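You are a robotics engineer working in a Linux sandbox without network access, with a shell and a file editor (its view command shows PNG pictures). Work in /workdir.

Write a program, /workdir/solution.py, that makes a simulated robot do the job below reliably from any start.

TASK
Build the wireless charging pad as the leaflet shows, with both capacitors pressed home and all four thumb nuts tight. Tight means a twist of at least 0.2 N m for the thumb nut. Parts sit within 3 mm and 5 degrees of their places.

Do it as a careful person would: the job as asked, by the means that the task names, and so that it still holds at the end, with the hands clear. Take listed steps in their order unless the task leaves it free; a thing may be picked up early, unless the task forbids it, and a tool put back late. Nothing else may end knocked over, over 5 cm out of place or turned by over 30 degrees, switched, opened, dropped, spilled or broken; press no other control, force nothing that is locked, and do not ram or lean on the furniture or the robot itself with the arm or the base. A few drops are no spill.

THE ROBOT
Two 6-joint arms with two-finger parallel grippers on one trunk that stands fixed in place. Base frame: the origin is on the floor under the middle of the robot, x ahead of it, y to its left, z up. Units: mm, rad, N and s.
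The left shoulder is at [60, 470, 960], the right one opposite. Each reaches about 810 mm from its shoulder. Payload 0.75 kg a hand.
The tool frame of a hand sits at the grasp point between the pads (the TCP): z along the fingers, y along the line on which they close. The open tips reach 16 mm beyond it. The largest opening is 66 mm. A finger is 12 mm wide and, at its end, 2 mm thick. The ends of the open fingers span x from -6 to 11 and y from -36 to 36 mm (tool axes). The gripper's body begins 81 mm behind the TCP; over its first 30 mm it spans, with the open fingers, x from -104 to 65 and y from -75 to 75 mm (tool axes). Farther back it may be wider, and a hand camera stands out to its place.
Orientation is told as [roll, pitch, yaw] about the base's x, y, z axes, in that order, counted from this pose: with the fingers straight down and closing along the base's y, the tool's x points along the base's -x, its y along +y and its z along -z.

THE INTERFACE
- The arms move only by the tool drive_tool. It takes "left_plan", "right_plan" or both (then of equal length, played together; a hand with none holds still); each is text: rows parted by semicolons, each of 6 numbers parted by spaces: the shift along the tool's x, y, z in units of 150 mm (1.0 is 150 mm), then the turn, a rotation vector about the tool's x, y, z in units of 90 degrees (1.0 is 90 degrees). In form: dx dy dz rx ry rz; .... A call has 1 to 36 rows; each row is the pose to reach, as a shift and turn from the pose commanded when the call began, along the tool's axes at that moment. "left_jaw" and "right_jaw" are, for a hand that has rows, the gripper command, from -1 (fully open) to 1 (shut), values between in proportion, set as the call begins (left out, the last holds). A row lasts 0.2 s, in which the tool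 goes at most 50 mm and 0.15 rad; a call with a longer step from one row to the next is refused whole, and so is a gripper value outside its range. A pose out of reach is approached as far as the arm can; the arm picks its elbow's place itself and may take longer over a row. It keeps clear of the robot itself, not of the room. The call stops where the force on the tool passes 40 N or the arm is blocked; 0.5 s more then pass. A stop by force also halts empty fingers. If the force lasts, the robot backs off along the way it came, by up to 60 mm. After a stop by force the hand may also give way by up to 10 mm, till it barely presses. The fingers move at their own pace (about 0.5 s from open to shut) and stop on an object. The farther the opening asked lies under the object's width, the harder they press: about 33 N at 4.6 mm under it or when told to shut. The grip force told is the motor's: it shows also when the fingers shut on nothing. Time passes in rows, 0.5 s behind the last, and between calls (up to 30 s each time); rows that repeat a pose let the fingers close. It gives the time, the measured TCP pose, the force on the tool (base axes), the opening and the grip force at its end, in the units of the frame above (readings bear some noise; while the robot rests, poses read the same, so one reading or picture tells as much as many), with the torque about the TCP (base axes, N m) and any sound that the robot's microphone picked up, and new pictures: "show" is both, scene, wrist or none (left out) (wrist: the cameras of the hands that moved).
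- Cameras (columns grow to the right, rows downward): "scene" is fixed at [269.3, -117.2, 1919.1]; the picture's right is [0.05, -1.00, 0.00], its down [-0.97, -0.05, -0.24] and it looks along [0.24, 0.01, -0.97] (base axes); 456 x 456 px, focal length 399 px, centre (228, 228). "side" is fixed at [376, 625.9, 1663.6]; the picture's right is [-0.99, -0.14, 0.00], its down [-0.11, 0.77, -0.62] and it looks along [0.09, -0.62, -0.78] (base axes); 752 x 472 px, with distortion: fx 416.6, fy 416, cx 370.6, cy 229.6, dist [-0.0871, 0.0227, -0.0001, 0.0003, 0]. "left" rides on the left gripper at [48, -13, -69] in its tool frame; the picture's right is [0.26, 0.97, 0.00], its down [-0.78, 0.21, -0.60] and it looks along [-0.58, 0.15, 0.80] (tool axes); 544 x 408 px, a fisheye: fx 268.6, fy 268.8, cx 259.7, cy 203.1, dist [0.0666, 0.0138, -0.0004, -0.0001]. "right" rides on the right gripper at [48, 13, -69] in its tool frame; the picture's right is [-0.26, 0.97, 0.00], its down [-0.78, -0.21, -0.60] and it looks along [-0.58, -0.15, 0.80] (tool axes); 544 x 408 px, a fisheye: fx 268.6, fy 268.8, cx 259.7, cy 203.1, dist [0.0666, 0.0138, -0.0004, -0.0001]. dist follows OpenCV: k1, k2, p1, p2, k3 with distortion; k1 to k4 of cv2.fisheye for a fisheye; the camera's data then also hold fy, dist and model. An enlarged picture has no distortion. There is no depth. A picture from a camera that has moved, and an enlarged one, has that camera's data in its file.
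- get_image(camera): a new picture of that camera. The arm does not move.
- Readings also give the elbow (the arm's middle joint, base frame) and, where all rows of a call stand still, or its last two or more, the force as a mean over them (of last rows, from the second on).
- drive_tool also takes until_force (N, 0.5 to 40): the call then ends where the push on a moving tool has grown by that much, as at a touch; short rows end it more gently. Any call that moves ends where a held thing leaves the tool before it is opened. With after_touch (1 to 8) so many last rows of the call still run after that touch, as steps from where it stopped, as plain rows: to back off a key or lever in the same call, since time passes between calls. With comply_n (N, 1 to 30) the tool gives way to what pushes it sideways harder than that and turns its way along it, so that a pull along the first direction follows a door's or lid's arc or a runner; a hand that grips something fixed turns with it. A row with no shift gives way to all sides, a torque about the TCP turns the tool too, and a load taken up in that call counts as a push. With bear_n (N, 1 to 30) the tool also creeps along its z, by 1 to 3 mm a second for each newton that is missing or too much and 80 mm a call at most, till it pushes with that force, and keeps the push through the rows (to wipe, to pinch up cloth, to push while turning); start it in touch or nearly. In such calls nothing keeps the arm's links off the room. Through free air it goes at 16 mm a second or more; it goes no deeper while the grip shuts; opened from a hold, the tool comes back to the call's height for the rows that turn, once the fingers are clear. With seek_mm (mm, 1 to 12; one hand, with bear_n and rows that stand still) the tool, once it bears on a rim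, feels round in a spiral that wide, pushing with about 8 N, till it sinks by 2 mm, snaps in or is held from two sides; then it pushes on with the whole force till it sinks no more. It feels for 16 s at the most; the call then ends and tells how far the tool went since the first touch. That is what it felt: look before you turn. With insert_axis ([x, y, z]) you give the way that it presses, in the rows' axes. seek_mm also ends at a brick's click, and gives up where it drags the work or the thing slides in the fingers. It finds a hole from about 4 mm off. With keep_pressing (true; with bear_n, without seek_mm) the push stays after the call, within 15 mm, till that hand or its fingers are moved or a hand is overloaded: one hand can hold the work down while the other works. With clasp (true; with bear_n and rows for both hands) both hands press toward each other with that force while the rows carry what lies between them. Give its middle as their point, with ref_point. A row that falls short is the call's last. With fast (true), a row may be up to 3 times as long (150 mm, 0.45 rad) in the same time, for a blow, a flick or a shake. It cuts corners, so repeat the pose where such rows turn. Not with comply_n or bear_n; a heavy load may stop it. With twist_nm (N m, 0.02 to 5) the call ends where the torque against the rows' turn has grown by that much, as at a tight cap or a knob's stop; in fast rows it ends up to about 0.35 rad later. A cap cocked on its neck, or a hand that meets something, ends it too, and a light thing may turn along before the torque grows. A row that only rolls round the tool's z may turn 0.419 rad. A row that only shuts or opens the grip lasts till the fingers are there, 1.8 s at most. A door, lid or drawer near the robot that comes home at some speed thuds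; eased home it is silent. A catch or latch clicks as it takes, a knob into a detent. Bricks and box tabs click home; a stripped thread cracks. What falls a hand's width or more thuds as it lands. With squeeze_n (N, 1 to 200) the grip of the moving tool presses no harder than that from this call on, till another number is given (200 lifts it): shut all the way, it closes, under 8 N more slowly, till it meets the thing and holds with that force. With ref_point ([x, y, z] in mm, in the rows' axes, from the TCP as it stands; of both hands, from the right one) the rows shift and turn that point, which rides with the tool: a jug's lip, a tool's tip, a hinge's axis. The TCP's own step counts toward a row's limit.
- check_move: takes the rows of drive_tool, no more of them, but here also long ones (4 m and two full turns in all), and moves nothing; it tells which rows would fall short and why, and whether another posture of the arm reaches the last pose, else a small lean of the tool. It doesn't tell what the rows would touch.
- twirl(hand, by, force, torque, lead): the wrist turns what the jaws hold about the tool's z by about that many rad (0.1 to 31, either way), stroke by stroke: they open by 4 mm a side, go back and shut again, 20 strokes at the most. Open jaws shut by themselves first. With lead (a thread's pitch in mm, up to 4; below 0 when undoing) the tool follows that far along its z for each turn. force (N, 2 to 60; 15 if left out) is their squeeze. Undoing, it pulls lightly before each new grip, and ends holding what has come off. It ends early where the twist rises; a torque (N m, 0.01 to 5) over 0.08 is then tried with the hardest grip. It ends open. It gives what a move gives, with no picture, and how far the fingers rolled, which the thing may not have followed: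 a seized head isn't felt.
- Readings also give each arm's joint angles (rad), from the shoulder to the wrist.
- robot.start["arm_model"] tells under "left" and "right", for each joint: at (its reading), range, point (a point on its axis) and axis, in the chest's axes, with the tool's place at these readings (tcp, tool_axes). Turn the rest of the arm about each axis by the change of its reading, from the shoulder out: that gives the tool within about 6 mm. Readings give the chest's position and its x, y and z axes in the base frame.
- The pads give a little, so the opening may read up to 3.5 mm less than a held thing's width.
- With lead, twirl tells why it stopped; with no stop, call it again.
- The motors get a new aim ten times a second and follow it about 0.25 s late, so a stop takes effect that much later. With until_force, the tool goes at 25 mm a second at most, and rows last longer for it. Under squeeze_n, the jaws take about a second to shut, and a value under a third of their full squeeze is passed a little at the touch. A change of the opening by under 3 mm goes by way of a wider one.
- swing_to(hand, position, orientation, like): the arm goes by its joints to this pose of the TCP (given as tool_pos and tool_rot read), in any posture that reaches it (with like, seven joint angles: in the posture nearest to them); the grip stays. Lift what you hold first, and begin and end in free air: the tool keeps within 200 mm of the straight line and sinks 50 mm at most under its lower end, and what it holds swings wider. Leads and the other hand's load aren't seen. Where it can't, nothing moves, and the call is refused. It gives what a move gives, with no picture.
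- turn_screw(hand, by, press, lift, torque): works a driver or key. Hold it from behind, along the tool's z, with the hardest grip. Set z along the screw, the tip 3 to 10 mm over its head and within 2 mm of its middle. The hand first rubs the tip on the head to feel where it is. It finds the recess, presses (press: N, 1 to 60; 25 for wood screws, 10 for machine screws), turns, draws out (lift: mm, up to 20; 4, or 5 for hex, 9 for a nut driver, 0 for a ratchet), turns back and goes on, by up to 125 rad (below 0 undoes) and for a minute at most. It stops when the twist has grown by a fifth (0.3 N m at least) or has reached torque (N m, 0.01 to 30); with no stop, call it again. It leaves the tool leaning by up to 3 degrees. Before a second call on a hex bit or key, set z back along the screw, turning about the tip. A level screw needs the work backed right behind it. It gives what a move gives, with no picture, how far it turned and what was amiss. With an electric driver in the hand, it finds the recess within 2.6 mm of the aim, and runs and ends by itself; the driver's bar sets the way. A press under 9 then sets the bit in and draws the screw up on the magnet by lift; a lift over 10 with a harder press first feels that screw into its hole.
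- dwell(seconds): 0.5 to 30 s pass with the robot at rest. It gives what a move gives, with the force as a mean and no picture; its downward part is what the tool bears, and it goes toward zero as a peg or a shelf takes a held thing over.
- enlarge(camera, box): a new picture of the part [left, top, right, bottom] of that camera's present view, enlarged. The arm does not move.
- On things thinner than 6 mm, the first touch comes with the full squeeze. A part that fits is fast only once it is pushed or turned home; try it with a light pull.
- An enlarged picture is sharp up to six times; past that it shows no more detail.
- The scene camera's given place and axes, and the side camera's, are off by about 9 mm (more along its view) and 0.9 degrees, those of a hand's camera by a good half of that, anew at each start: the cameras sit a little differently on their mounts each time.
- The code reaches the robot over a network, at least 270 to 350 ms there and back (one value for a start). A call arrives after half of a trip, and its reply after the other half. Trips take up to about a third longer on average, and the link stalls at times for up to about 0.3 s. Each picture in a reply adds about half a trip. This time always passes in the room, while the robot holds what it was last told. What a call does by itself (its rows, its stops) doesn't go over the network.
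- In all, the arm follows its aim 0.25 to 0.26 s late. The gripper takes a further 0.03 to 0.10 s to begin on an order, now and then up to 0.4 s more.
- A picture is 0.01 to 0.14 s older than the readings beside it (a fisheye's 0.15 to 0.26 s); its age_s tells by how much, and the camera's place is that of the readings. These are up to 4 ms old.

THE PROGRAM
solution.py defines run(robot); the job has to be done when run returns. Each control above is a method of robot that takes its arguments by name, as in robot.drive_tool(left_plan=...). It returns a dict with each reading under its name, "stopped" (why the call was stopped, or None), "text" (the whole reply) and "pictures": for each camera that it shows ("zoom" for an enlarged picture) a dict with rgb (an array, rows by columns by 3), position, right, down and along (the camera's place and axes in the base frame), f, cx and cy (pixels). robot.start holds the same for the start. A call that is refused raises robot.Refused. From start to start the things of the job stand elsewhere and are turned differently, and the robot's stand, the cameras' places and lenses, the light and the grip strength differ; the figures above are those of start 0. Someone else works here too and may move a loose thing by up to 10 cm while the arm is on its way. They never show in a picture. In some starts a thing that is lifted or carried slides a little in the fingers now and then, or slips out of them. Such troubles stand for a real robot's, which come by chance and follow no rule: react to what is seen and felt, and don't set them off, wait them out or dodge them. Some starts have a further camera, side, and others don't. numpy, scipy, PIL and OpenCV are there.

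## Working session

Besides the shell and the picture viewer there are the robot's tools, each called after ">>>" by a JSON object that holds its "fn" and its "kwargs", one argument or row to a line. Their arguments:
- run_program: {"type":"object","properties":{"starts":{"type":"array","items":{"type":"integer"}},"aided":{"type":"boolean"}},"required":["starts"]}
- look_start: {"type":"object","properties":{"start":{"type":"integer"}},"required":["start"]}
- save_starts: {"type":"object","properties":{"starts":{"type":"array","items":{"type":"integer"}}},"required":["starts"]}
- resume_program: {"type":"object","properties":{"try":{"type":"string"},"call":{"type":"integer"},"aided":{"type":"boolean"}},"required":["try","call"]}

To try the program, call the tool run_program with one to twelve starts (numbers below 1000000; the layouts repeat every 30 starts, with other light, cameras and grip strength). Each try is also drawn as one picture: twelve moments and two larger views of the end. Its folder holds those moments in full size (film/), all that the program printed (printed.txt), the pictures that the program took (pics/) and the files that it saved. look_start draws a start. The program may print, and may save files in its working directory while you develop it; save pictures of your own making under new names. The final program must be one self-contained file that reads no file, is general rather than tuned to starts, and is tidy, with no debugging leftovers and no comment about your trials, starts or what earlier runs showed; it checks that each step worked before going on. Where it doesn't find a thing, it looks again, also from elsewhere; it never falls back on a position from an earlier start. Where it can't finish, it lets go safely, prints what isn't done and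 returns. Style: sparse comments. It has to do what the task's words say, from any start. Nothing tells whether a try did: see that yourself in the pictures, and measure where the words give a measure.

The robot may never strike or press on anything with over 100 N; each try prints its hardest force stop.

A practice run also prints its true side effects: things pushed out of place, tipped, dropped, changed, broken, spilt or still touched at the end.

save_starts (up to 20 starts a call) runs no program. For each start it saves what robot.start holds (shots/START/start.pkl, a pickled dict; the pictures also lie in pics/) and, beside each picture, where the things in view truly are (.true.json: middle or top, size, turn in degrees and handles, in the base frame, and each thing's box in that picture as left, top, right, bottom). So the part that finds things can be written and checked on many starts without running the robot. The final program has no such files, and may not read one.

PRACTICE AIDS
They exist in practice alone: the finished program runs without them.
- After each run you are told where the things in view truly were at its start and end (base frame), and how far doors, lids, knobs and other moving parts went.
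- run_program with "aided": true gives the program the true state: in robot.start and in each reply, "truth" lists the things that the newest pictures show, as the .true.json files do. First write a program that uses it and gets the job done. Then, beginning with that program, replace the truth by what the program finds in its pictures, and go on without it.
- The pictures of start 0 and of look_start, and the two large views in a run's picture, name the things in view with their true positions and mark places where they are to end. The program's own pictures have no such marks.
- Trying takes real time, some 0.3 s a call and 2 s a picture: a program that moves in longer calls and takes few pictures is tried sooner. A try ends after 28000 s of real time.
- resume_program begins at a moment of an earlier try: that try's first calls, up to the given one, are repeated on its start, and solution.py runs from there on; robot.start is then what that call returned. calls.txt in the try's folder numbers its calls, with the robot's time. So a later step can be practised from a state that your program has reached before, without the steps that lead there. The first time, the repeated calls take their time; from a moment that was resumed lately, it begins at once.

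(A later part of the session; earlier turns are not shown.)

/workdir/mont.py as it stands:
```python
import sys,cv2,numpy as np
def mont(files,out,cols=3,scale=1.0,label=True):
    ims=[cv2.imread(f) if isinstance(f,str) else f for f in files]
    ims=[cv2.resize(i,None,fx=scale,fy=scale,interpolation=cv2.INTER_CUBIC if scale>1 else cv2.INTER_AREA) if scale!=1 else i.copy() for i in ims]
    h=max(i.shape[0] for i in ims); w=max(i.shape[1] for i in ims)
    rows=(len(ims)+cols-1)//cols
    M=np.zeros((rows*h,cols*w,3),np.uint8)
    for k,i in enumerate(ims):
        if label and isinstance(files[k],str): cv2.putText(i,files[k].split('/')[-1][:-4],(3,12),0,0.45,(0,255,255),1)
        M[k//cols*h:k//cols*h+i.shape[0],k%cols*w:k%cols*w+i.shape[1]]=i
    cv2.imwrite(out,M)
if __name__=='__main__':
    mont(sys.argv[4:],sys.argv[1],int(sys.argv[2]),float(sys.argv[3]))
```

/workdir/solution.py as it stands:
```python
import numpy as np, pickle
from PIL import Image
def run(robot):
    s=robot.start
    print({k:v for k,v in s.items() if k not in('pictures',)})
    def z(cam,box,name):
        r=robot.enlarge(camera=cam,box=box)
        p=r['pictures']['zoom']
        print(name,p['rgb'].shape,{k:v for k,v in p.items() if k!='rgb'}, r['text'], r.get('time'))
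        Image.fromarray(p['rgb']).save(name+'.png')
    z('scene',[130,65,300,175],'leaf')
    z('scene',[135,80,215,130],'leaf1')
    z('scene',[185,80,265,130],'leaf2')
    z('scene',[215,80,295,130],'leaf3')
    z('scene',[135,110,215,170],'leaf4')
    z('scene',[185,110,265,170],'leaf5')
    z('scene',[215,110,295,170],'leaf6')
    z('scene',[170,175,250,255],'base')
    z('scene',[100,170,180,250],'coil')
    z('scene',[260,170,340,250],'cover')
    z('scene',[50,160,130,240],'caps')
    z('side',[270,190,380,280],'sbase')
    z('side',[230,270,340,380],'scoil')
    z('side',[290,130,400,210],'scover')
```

View /workdir/v/a.png

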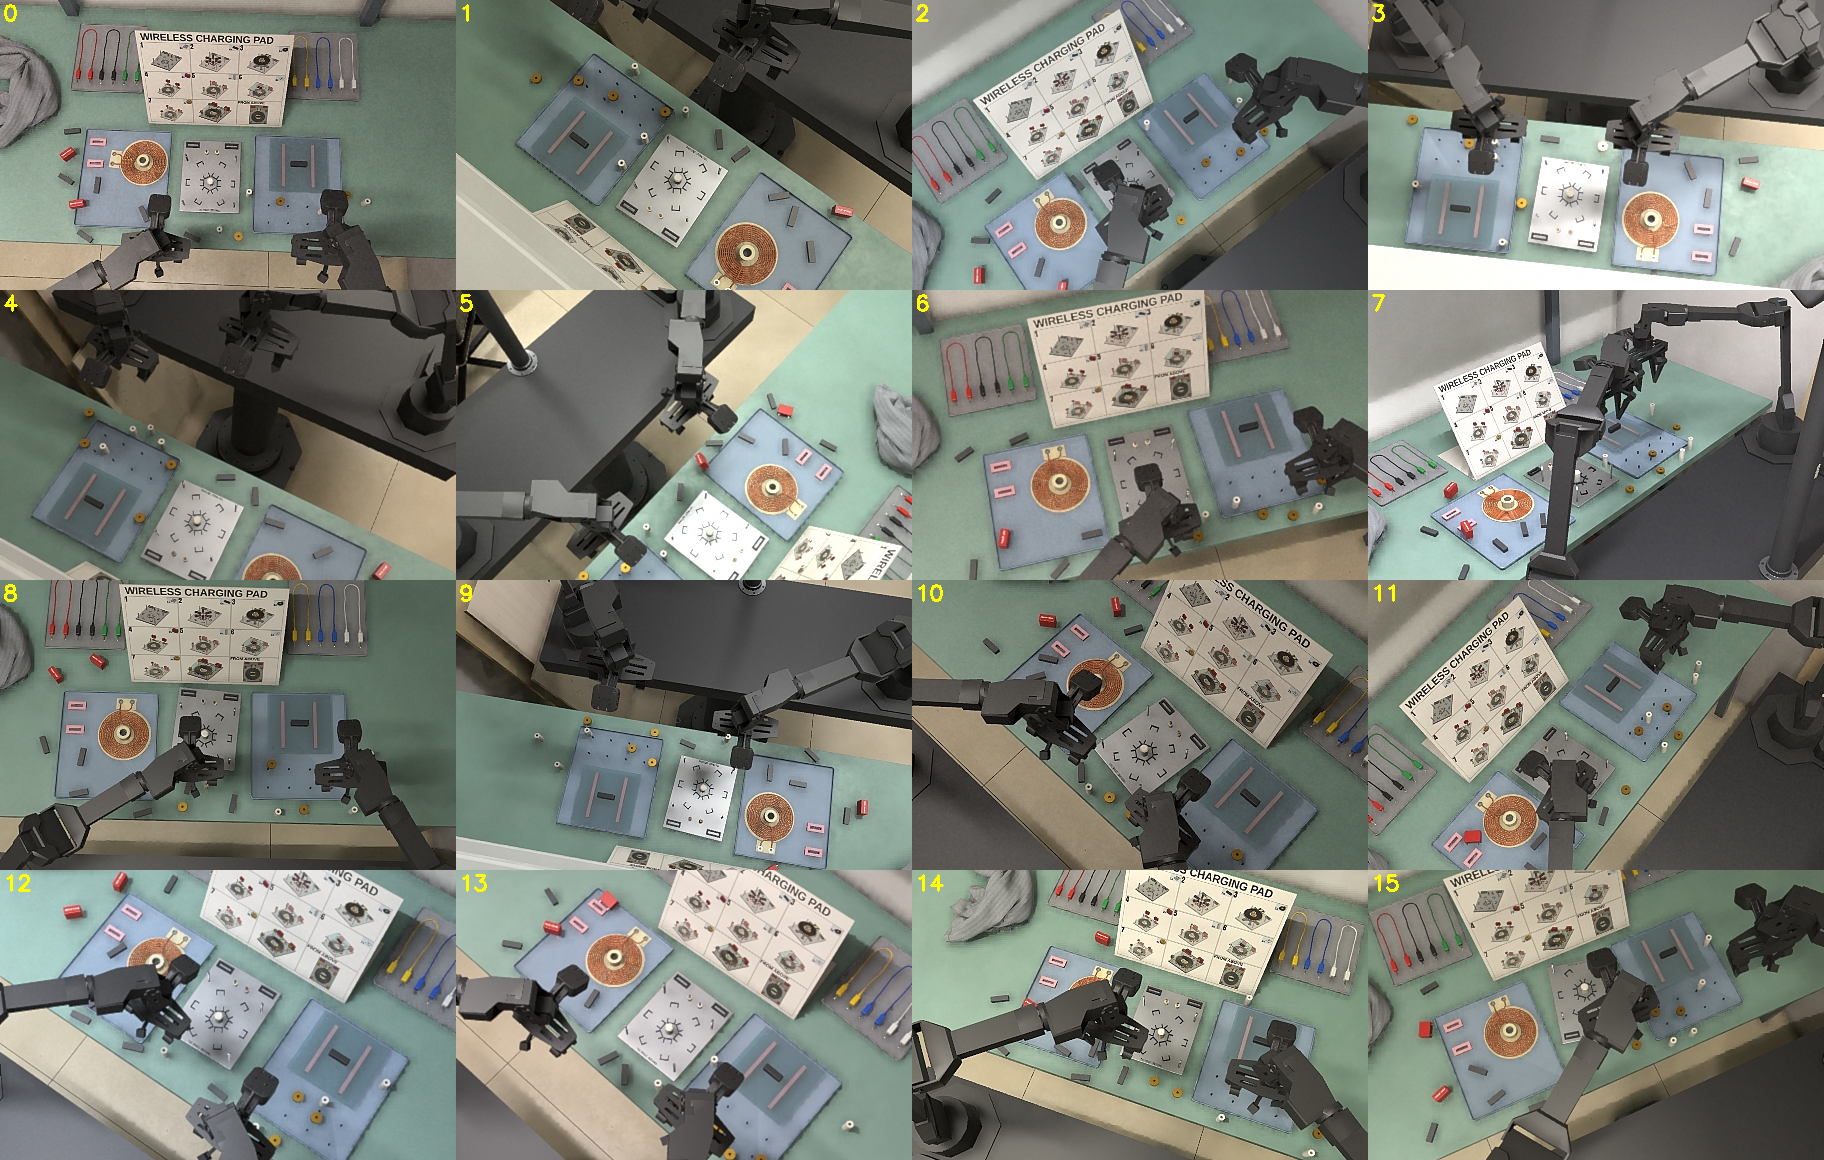

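View /workdir/v/b.png

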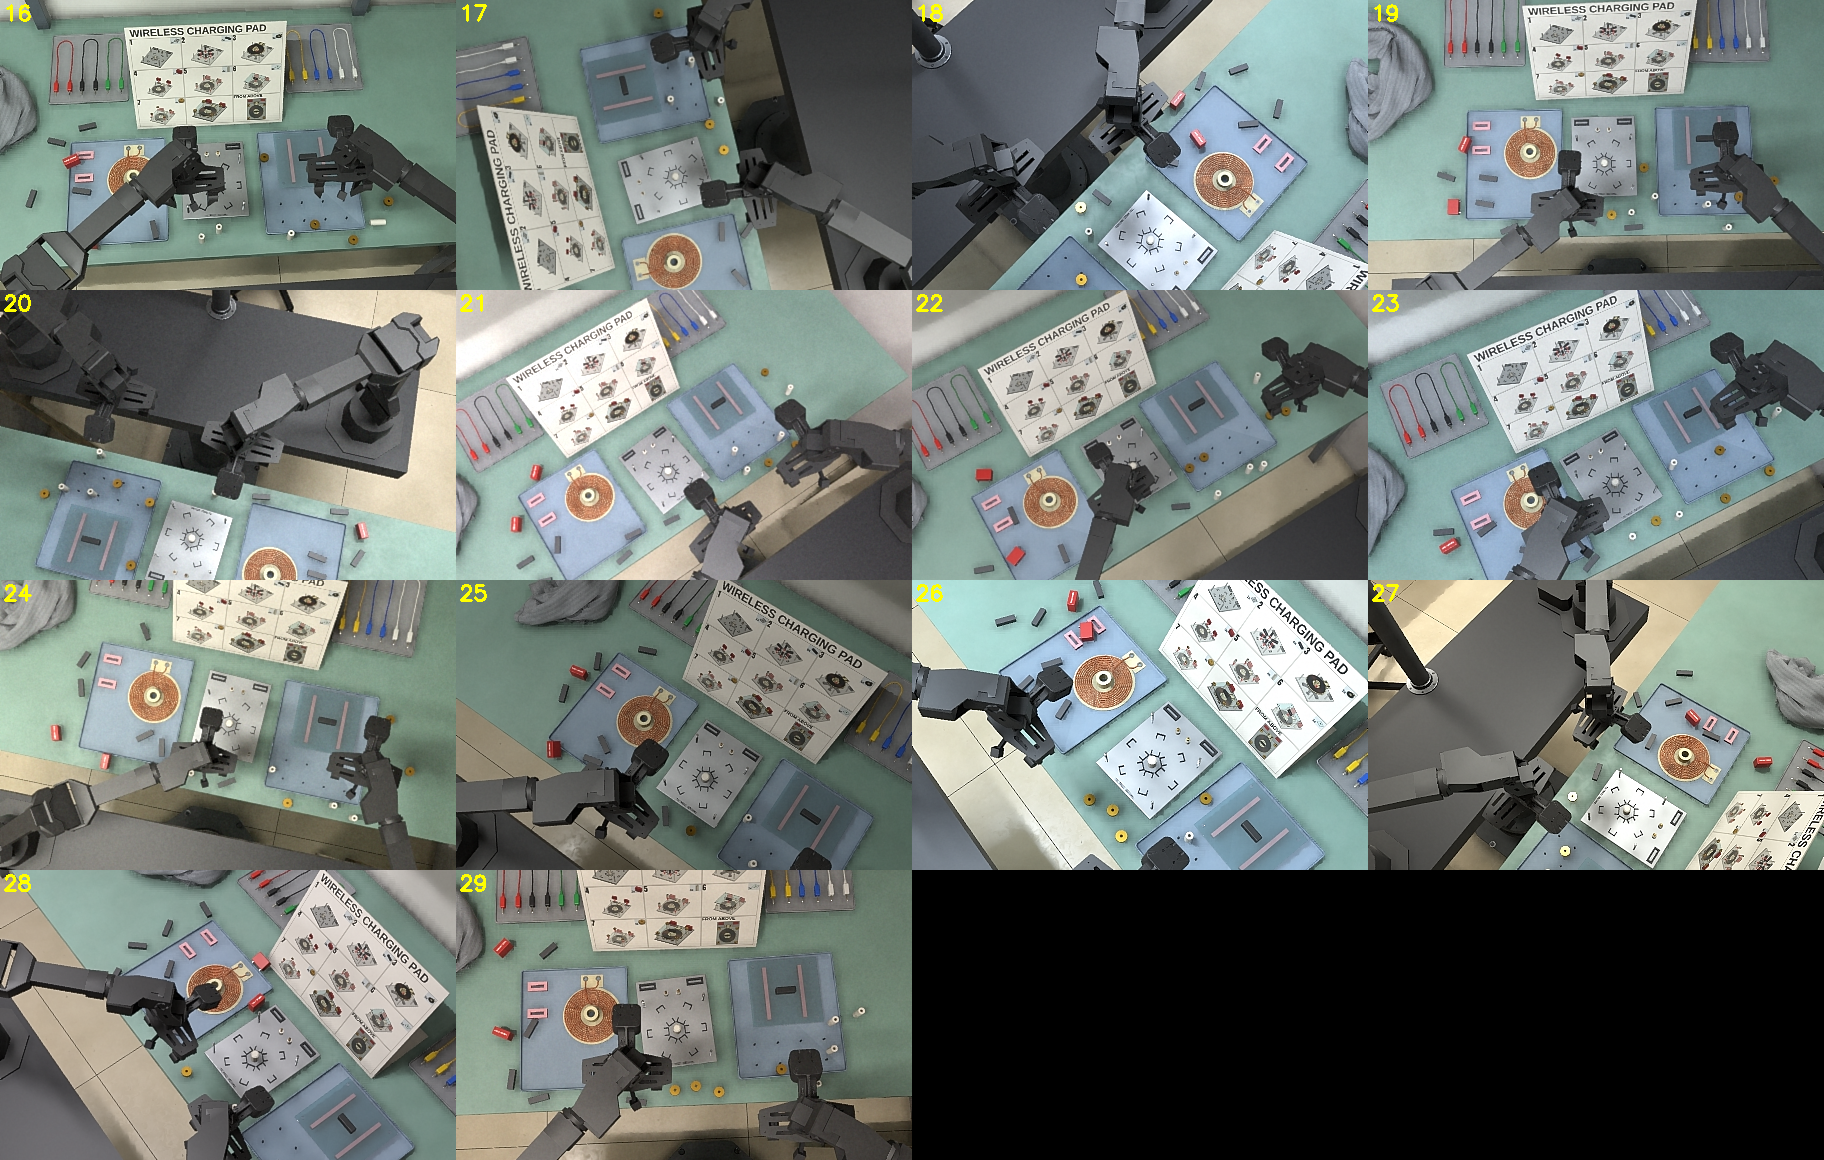

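```bash
cd /workdir; cat > xlib.py <<'E'
import numpy as np, pickle, time, os, cv2
from scipy.spatial.transform import Rotation as Rot
R0=np.diag([-1.,1,-1])
def rv(v): return Rot.from_rotvec(v).as_matrix()
def lg(R): return Rot.from_matrix(R).as_rotvec()
def eul(r): return Rot.from_euler('xyz',r).as_matrix()@R0
def ori(yaw=0,lean=0,side=0):
    return rv([0,0,np.radians(yaw)])@rv([0,-np.radians(lean),0])@rv([np.radians(side),0,0])@R0
class X:
    def __init__(s,robot):
        s.r=robot; s.last=dict(robot.start); s.log=[]; s.t0=time.time(); s.keep('start',{},robot.start)
    def keep(s,name,kw,r):
        s.log.append(dict(name=name,kw=kw,r=r,wall=time.time()-s.t0))
    def call(s,name,**kw):
        r=getattr(s.r,name)(**kw); s.keep(name,kw,r)
        for k,v in r.items():
            if k!='pictures': s.last[k]=v
        return r
    def pose(s,h): return np.array(s.last[h+'_tool_pos']),eul(s.last[h+'_tool_rot'])
    def rel(s,h,d=(0,0,0),w=(0,0,0),step=40,astep=.12,hold=0,jaw=None,**kw):
        p,R=s.pose(h); d=R.T@np.array(d,float); w=R.T@np.array(w,float)
        n=int(min(36-hold,max(1,np.ceil(np.linalg.norm(d)/step),np.ceil(np.linalg.norm(w)/astep))))
        rows=[np.r_[d/150,w/(np.pi/2)]*min(1,(i+1)/n) for i in range(n+hold)]
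        kw[h+'_plan']='; '.join(' '.join('%.5f'%x for x in r) for r in rows)
        if jaw is not None: kw[h+'_jaw']=jaw
        return s.call('drive_tool',**kw)
    def go(s,h,p,R,**kw):
        p0,R_=s.pose(h)
        r=s.rel(h,np.array(p)-p0,lg(R@R_.T),**kw)
        p1,R1=s.pose(h)
        print(len(s.log)-1,h,'err',np.round(p1-p,1),np.round(np.degrees(lg(R1@R.T)),2),'F',r[h+'_wrist_force'],r[h+'_moment'],'t',r['time'],'wall %.1f'%(time.time()-s.t0),r['stopped'])
        return r
    def save(s):
        pickle.dump(s.log,open('log.pkl','wb'))
E
cat > build.sh <<'E'
#!/bin/bash
cat "$@" > /workdir/solution.py
E
chmod +x build.sh
cat > e1.py <<'E'
def run(robot):
    x=X(robot)
    print(os.getcwd(), os.path.exists('/workdir/xlib.py'), os.cpu_count())
    try:
        h='left'
        x.go('right',[330,-450,1000],ori(0))
        for p,R in [([400,100,950],ori(-30)),([430,90,900],ori(-45,10)),([450,90,860],ori(-45,20)),([480,130,880],ori(-20,15)),([380,60,860],ori(-45,0)),([380,60,860],ori(-90,0)),([420,100,880],ori(-135,0)),([420,100,880],ori(-200,0)),([420,150,950],ori(-90,0)),([420,150,950],ori(0,0))]:
            x.go(h,p,R)
            x.go(h,p,R)
            x.go(h,p,R,show='wrist')
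        x.go(h,[430,90,880],ori(-45,10),jaw=0.5,show='wrist')
        x.call('enlarge',camera='left',box=[170,130,350,265])
        x.go(h,[430,90,880],ori(-45,10),jaw=1,show='wrist')
        x.call('enlarge',camera='left',box=[170,130,350,265])
        x.call('enlarge',camera='left',box=[0,0,544,408])
        x.call('enlarge',camera='left',box=[0,0,272,204])
        for ax in range(3):
            for sg in (1,-1):
                out=[]
                for i in range(8):
                    p0,_=x.pose(h); d=np.zeros(3); d[ax]=sg
                    x.rel(h,d); out.append(np.round(x.pose(h)[0]-p0,1).tolist())
                print(ax,sg,out)
        print('wall',time.time()-x.t0)
    finally: x.save()
E
./build.sh xlib.py e1.py
```

```text
(no output)
```

>>> {"fn": "run_program", "kwargs": {
  "starts": [1]
}}

```text
start 1: the program ran to its end; ended at 109 s after 85 calls; force stops 0; side effects: none; picture: runs/004_start1/film.png
truly, at the start (base frame, mm): pad base middle [497.0, 76.0, 774.0], turned -86.0 degrees; ferrite bar middle [421.0, 428.0, 751.0], turned -140.0 degrees; ferrite bar middle [617.0, 519.0, 746.0], turned -129.0 degrees; ferrite bar middle [326.0, 93.0, 746.0], turned 41.0 degrees; ferrite bar middle [325.0, 157.0, 746.0], turned 165.0 degrees; ferrite bar middle [377.0, 347.0, 751.0], turned -162.0 degrees; ferrite bar middle [357.0, 293.0, 751.0], turned -43.0 degrees; copper coil middle [531.0, 310.0, 757.0], turned -90.0 degrees; clear cover middle [541.0, -175.0, 770.0], turned -90.0 degrees; spacer middle [307.0, -187.0, 760.0], turned -64.0 degrees; spacer middle [439.0, -52.0, 765.0], turned -141.0 degrees; spacer middle [525.0, -53.0, 765.0], turned 95.0 degrees; spacer middle [323.0, -14.0, 760.0], turned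 -91.0 degrees; film capacitor middle [301.0, 432.0, 758.0], turned -66.0 degrees; film capacitor middle [695.0, 468.0, 758.0], turned 39.0 degrees; thumb nut middle [352.0, -57.0, 752.0], turned -78.0 degrees
truly, at the end (base frame, mm): pad base middle [497.0, 76.0, 774.0], turned -86.0 degrees; ferrite bar middle [421.0, 428.0, 751.0], turned -140.0 degrees; ferrite bar middle [617.0, 519.0, 746.0], turned -129.0 degrees; ferrite bar middle [326.0, 93.0, 746.0], turned 41.0 degrees; ferrite bar middle [325.0, 157.0, 746.0], turned 165.0 degrees; ferrite bar middle [377.0, 347.0, 751.0], turned -162.0 degrees; ferrite bar middle [357.0, 293.0, 751.0], turned -43.0 degrees; copper coil middle [531.0, 310.0, 757.0], turned -90.0 degrees; clear cover middle [541.0, -175.0, 770.0], turned -90.0 degrees; spacer middle [307.0, -187.0, 760.0], turned -64.0 degrees; spacer middle [439.0, -52.0, 765.0], turned -141.0 degrees; spacer middle [525.0, -53.0, 765.0], turned 95.0 degrees; spacer middle [323.0, -14.0, 760.0], turned -91.0 degrees; film capacitor middle [301.0, 432.0, 758.0], turned -66.0 degrees; film capacitor middle [695.0, 468.0, 758.0], turned 39.0 degrees; thumb nut middle [352.0, -57.0, 752.0], turned -78.0 degrees
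26.9 wall 32.5 None
20 left err [-1.1 -0.1 -0.2] [-0.    0.16  0.58] F [-0.4, -0.4, -3.3] [-0.05, -0.07, 0.06] t 29.4 wall 34.7 None
21 left err [-0.2 -0.7  1.3] [-0.16  0.   -0.33] F [-1.3, 0.1, -2.6] [-0.07, -0.04, 0.07] t 30.5 wall 36.1 None
22 left err [ 0.8 -1.8  1.8] [-0.49 -0.32 -0.39] F [4.0, -3.2, -1.9] [0.02, 0.07, -0.02] t 31.6 wall 38.6 None
23 left err [1.6 0.2 2.6] [-0.2  -0.23  0.6 ] F [3.2, -2.4, -1.4] [-0.02, -0.07, 0.04] t 34.6 wall 41.7 None
24 left err [ 2.7 -0.1  2.6] [-0.41 -0.46  0.2 ] F [3.9, -5.5, -0.1] [0.01, 0.07, 0.09] t 35.7 wall 42.9 None
25 left err [1.3 1.2 2.3] [-0.02 -0.05  0.03] F [3.0, -2.9, 0.3] [-0.03, -0.08, 0.05] t 36.8 wall 46.0 None
26 left err [-2.6 -3.1 -5. ] [ 0.12  0.17 -1.21] F [5.6, -6.9, 0.7] [-0.01, -0.09, -0.04] t 41.0 wall 49.8 None
27 left err [-2.4  1.1 -3.4] [0.63 0.69 0.39] F [1.1, -2.4, -2.8] [-0.04, -0.03, -0.01] t 42.3 wall 51.3 None
28 left err [0.1 1.8 0.7] [-0.11  0.11  0.39] F [2.2, -3.0, -2.4] [0.08, 0.02, 0.08] t 43.4 wall 53.6 None
29 left err [1.7 1.5 3.3] [-0.12 -0.29 -0.29] F [-2.9, 2.1, -2.7] [-0.03, -0.04, -0.05] t 47.2 wall 56.9 None
30 left err [1.4 0.8 3.5] [-0.17 -0.4   0.4 ] F [-3.2, 4.4, -1.3] [0.03, 0.08, -0.06] t 48.3 wall 58.2 None
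31 left err [ 0.9 -0.2  3.7] [-0.4  -0.29  0.4 ] F [-5.1, 4.7, -0.4] [-0.01, -0.05, 0.03] t 49.4 wall 60.2 None
32 left err [ 2.7 -1.9  6.3] [-0.55 -0.71  0.22] F [0.1, -1.3, 2.8] [0.04, 0.02, 0.02] t 51.9 wall 64.1 None
34 left err [ 0.4 -0.3 -0.4] [0.02 0.02 0.02] F [0.4, -0.5, 2.9] [-0.07, -0.02, 0.03] t 54.2 wall 68.5 None
0 1 [[-0.3, 0.1, -1.0], [-1.1, 0.7, -2.9], [-0.3, -0.3, -0.1], [-0.4, -0.1, -0.9], [0.2, -0.1, -0.3], [1.0, -0.6, 0.0], [0.4, -0.1, 0.0], [0.3, -0.1, 0.0]]
0 -1 [[0.2, -0.1, 0.1], [0.1, 0.0, 0.1], [0.4, -0.4, -0.2], [0.3, -0.2, -0.1], [-0.6, 0.8, -1.8], [-0.3, 0.2, -0.5], [-1.4, 1.2, -2.0], [-0.6, 0.5, -0.9]]
1 1 [[-0.3, 0.2, -0.3], [-0.8, 0.7, -1.4], [-1.1, 1.1, -1.7], [-0.3, 0.3, -0.2], [-0.3, 0.4, -0.7], [-1.0, 1.2, -0.6], [-0.2, 0.3, 0.5], [0.1, 0.6, -0.3]]
1 -1 [[-0.1, 0.3, -0.3], [-0.1, 0.1, 0.1], [-0.1, 0.2, 0.2], [-0.1, 0.1, 0.2], [0.1, -0.2, 0.3], [0.4, -0.7, 1.7], [1.2, -1.1, 1.9], [0.0, -0.6, 0.5]]
2 1 [[0.1, -0.6, 1.5], [0.1, -0.2, 0.2], [-0.5, 0.1, 0.1], [-0.1, 0.0, 0.4], [-0.2, 0.2, 0.2], [-0.3, 0.1, 0.2], [0.0, 0.0, 0.6], [-0.3, 0.0, 0.8]]
2 -1 [[0.1, -0.2, 0.3], [0.6, -0.4, -0.1], [0.3, -0.7, 0.6], [0.5, -0.5, 0.2], [0.2, -0.4, 0.0], [0.3, -0.5, 0.1], [0.6, -0.3, 0.0], [-0.1, 0.0, -0.2]]
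wall 123.24229645729065
```

```bash
cd /workdir; ls runs; cat runs/002*/printed.txt | cut -c1-260
```

```text
001_start0
004_start1cat: 'runs/002*/printed.txt': No such file or directory
```

```bash
cd /workdir; R=runs/004_start1; head -20 $R/printed.txt | cut -c1-200; ls $R/pics | grep png | tr '\n' ' '; python3 mont.py v/a.png 3 1.1 $(ls $R/pics/0*_left.png | tail -n +2 | head -12); python3 mont.py v/b.png 2 1.5 $R/pics/*zoom.png; cat $R/pics/*zoom.json $R/pics/034_left.json
```

```text
/workdir/runs/004_start1 True 2
1 right err [-0.1  3.  -1.5] [0.57 0.52 0.11] F [4.8, -0.1, 0.5] [-0.05, 0.08, -0.05] t 2.3 wall 2.4 None
2 left err [-5.5  1.1 -0.1] [0.3  0.29 0.38] F [-5.3, 6.5, -2.4] [0.05, 0.04, 0.02] t 4.2 wall 4.2 None
3 left err [ 0.3 -1.7  0.2] [-0.15  0.09 -0.19] F [-6.2, 6.3, -1.4] [-0.04, -0.03, 0.05] t 5.3 wall 5.2 None
4 left err [ 1.4 -1.6 -0.5] [-0.25  0.14 -0.42] F [-3.4, 1.8, 0.1] [0.07, 0.01, 0.06] t 6.4 wall 7.9 None
5 left err [ 2.  -1.6  6.3] [-0.14 -0.3   0.44] F [0.6, -1.2, 2.4] [0.05, -0.02, 0.09] t 8.1 wall 9.3 None
6 left err [-0.2 -0.3 -3.5] [-0.22 -0.14 -0.33] F [1.9, -2.4, 1.1] [0.08, 0.01, 0.01] t 9.1 wall 10.3 None
7 left err [-2.9  3.3 -4.2] [ 0.55  0.71 -0.34] F [-4.9, 4.6, -0.3] [-0.04, -0.06, -0.03] t 10.2 wall 12.6 None
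8 left err [ 3.2 -2.5  4.7] [-0.28 -0.44  0.46] F [2.0, -1.0, 1.7] [-0.03, 0.02, 0.1] t 11.7 wall 14.0 None
9 left err [ 0.7 -1.2  0.6] [-0.08 -0.24 -0.11] F [1.2, -1.2, 1.6] [0.05, -0.01, 0.08] t 12.8 wall 15.4 None
10 left err [-1.1  0.9 -2.9] [ 0.08  0.08 -0.21] F [2.0, -2.8, -0.2] [0.06, 0.07, 0.06] t 13.9 wall 17.5 None
11 left err [-2.7  3.3  0.6] [ 0.11  0.62 -0.03] F [-5.5, 4.3, -0.6] [0.02, 0.04, -0.07] t 15.9 wall 19.3 None
12 left err [1.6 2.4 0. ] [ 0.09 -0.23  0.39] F [-5.4, 4.9, 1.4] [0.04, 0.11, -0.03] t 17.0 wall 20.0 None
13 left err [2.2 0.4 0.4] [-0.09 -0.1   0.28] F [-6.6, 5.0, 0.5] [-0.01, -0.05, 0.05] t 18.1 wall 22.8 None
14 left err [ 0.9 -0.2 -0.3] [ 0.2  -0.2  -0.09] F [-5.7, 6.5, 1.0] [0.0, -0.01, 0.04] t 20.1 wall 24.5 None
15 left err [ 0.  -1.5  0.1] [ 0.    0.16 -0.03] F [-1.4, 2.1, 0.2] [0.06, -0.01, 0.04] t 21.2 wall 25.4 None
16 left err [ 0.  -1.8 -1. ] [-0.16  0.   -0.03] F [2.5, -4.8, 0.7] [0.07, -0.03, 0.06] t 22.3 wall 27.6 None
17 left err [-0.6  0.8 -4.7] [ 0.34 -0.   -0.13] F [4.6, -5.9, -0.3] [-0.01, -0.06, 0.01] t 24.7 wall 29.7 None
18 left err [-1.5  2.2 -4.8] [ 0.63  0.28 -0.3 ] F [3.1, -3.5, -1.8] [0.06, 0.01, 0.0] t 25.8 wall 30.5 None
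19 left err [-2.9  1.4 -4.1] [ 0.4   0.69 -0.07] F [0.8, -0.5, -3.2] [0.07, 0.04, -0.02] t 26.9 wall 32.5 None
000_left.png 000_right.png 000_scene.png 000_side.png 005_left.png 008_left.png 012_left.png 016_left.png 019_left.png 023_left.png 027_left.png 031_left.png 035_left.png 039_left.png 040_left.png 041_zoom.png 043_left.png 044_zoom.png 045_zoom.png 046_zoom.png {"position": [381.0, 121.4, 945.2], "right": [0.5051, 0.8618, -0.0472], "down": [0.6053, -0.3147, 0.7311], "along": [0.6153, -0.3979, -0.6806], "f": 771.5, "cx": 270.9, "cy": 289.2, "age_s": 0.181}{"position": [379.5, 122.1, 940.4], "right": [0.5058, 0.8616, -0.0443], "down": [0.6118, -0.3221, 0.7224], "along": [0.6082, -0.3925, -0.69], "f": 771.5, "cx": 270.9, "cy": 289.2, "age_s": 0.208}{"position": [379.4, 122.1, 940.3], "right": [0.5059, 0.8615, -0.0441], "down": [0.612, -0.3224, 0.7222], "along": [0.6079, -0.3923, -0.6903], "f": 126.9, "cx": 271.8, "cy": 271.8, "age_s": 0.203}{"position": [379.3, 122.1, 940.0], "right": [0.5059, 0.8615, -0.0439], "down": [0.6124, -0.3229, 0.7216], "along": [0.6075, -0.392, -0.6909], "f": 329.1, "cx": 526.0, "cy": 476.6, "age_s": 0.191}cat: runs/004_start1/pics/034_left.json: No such file or directory
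```

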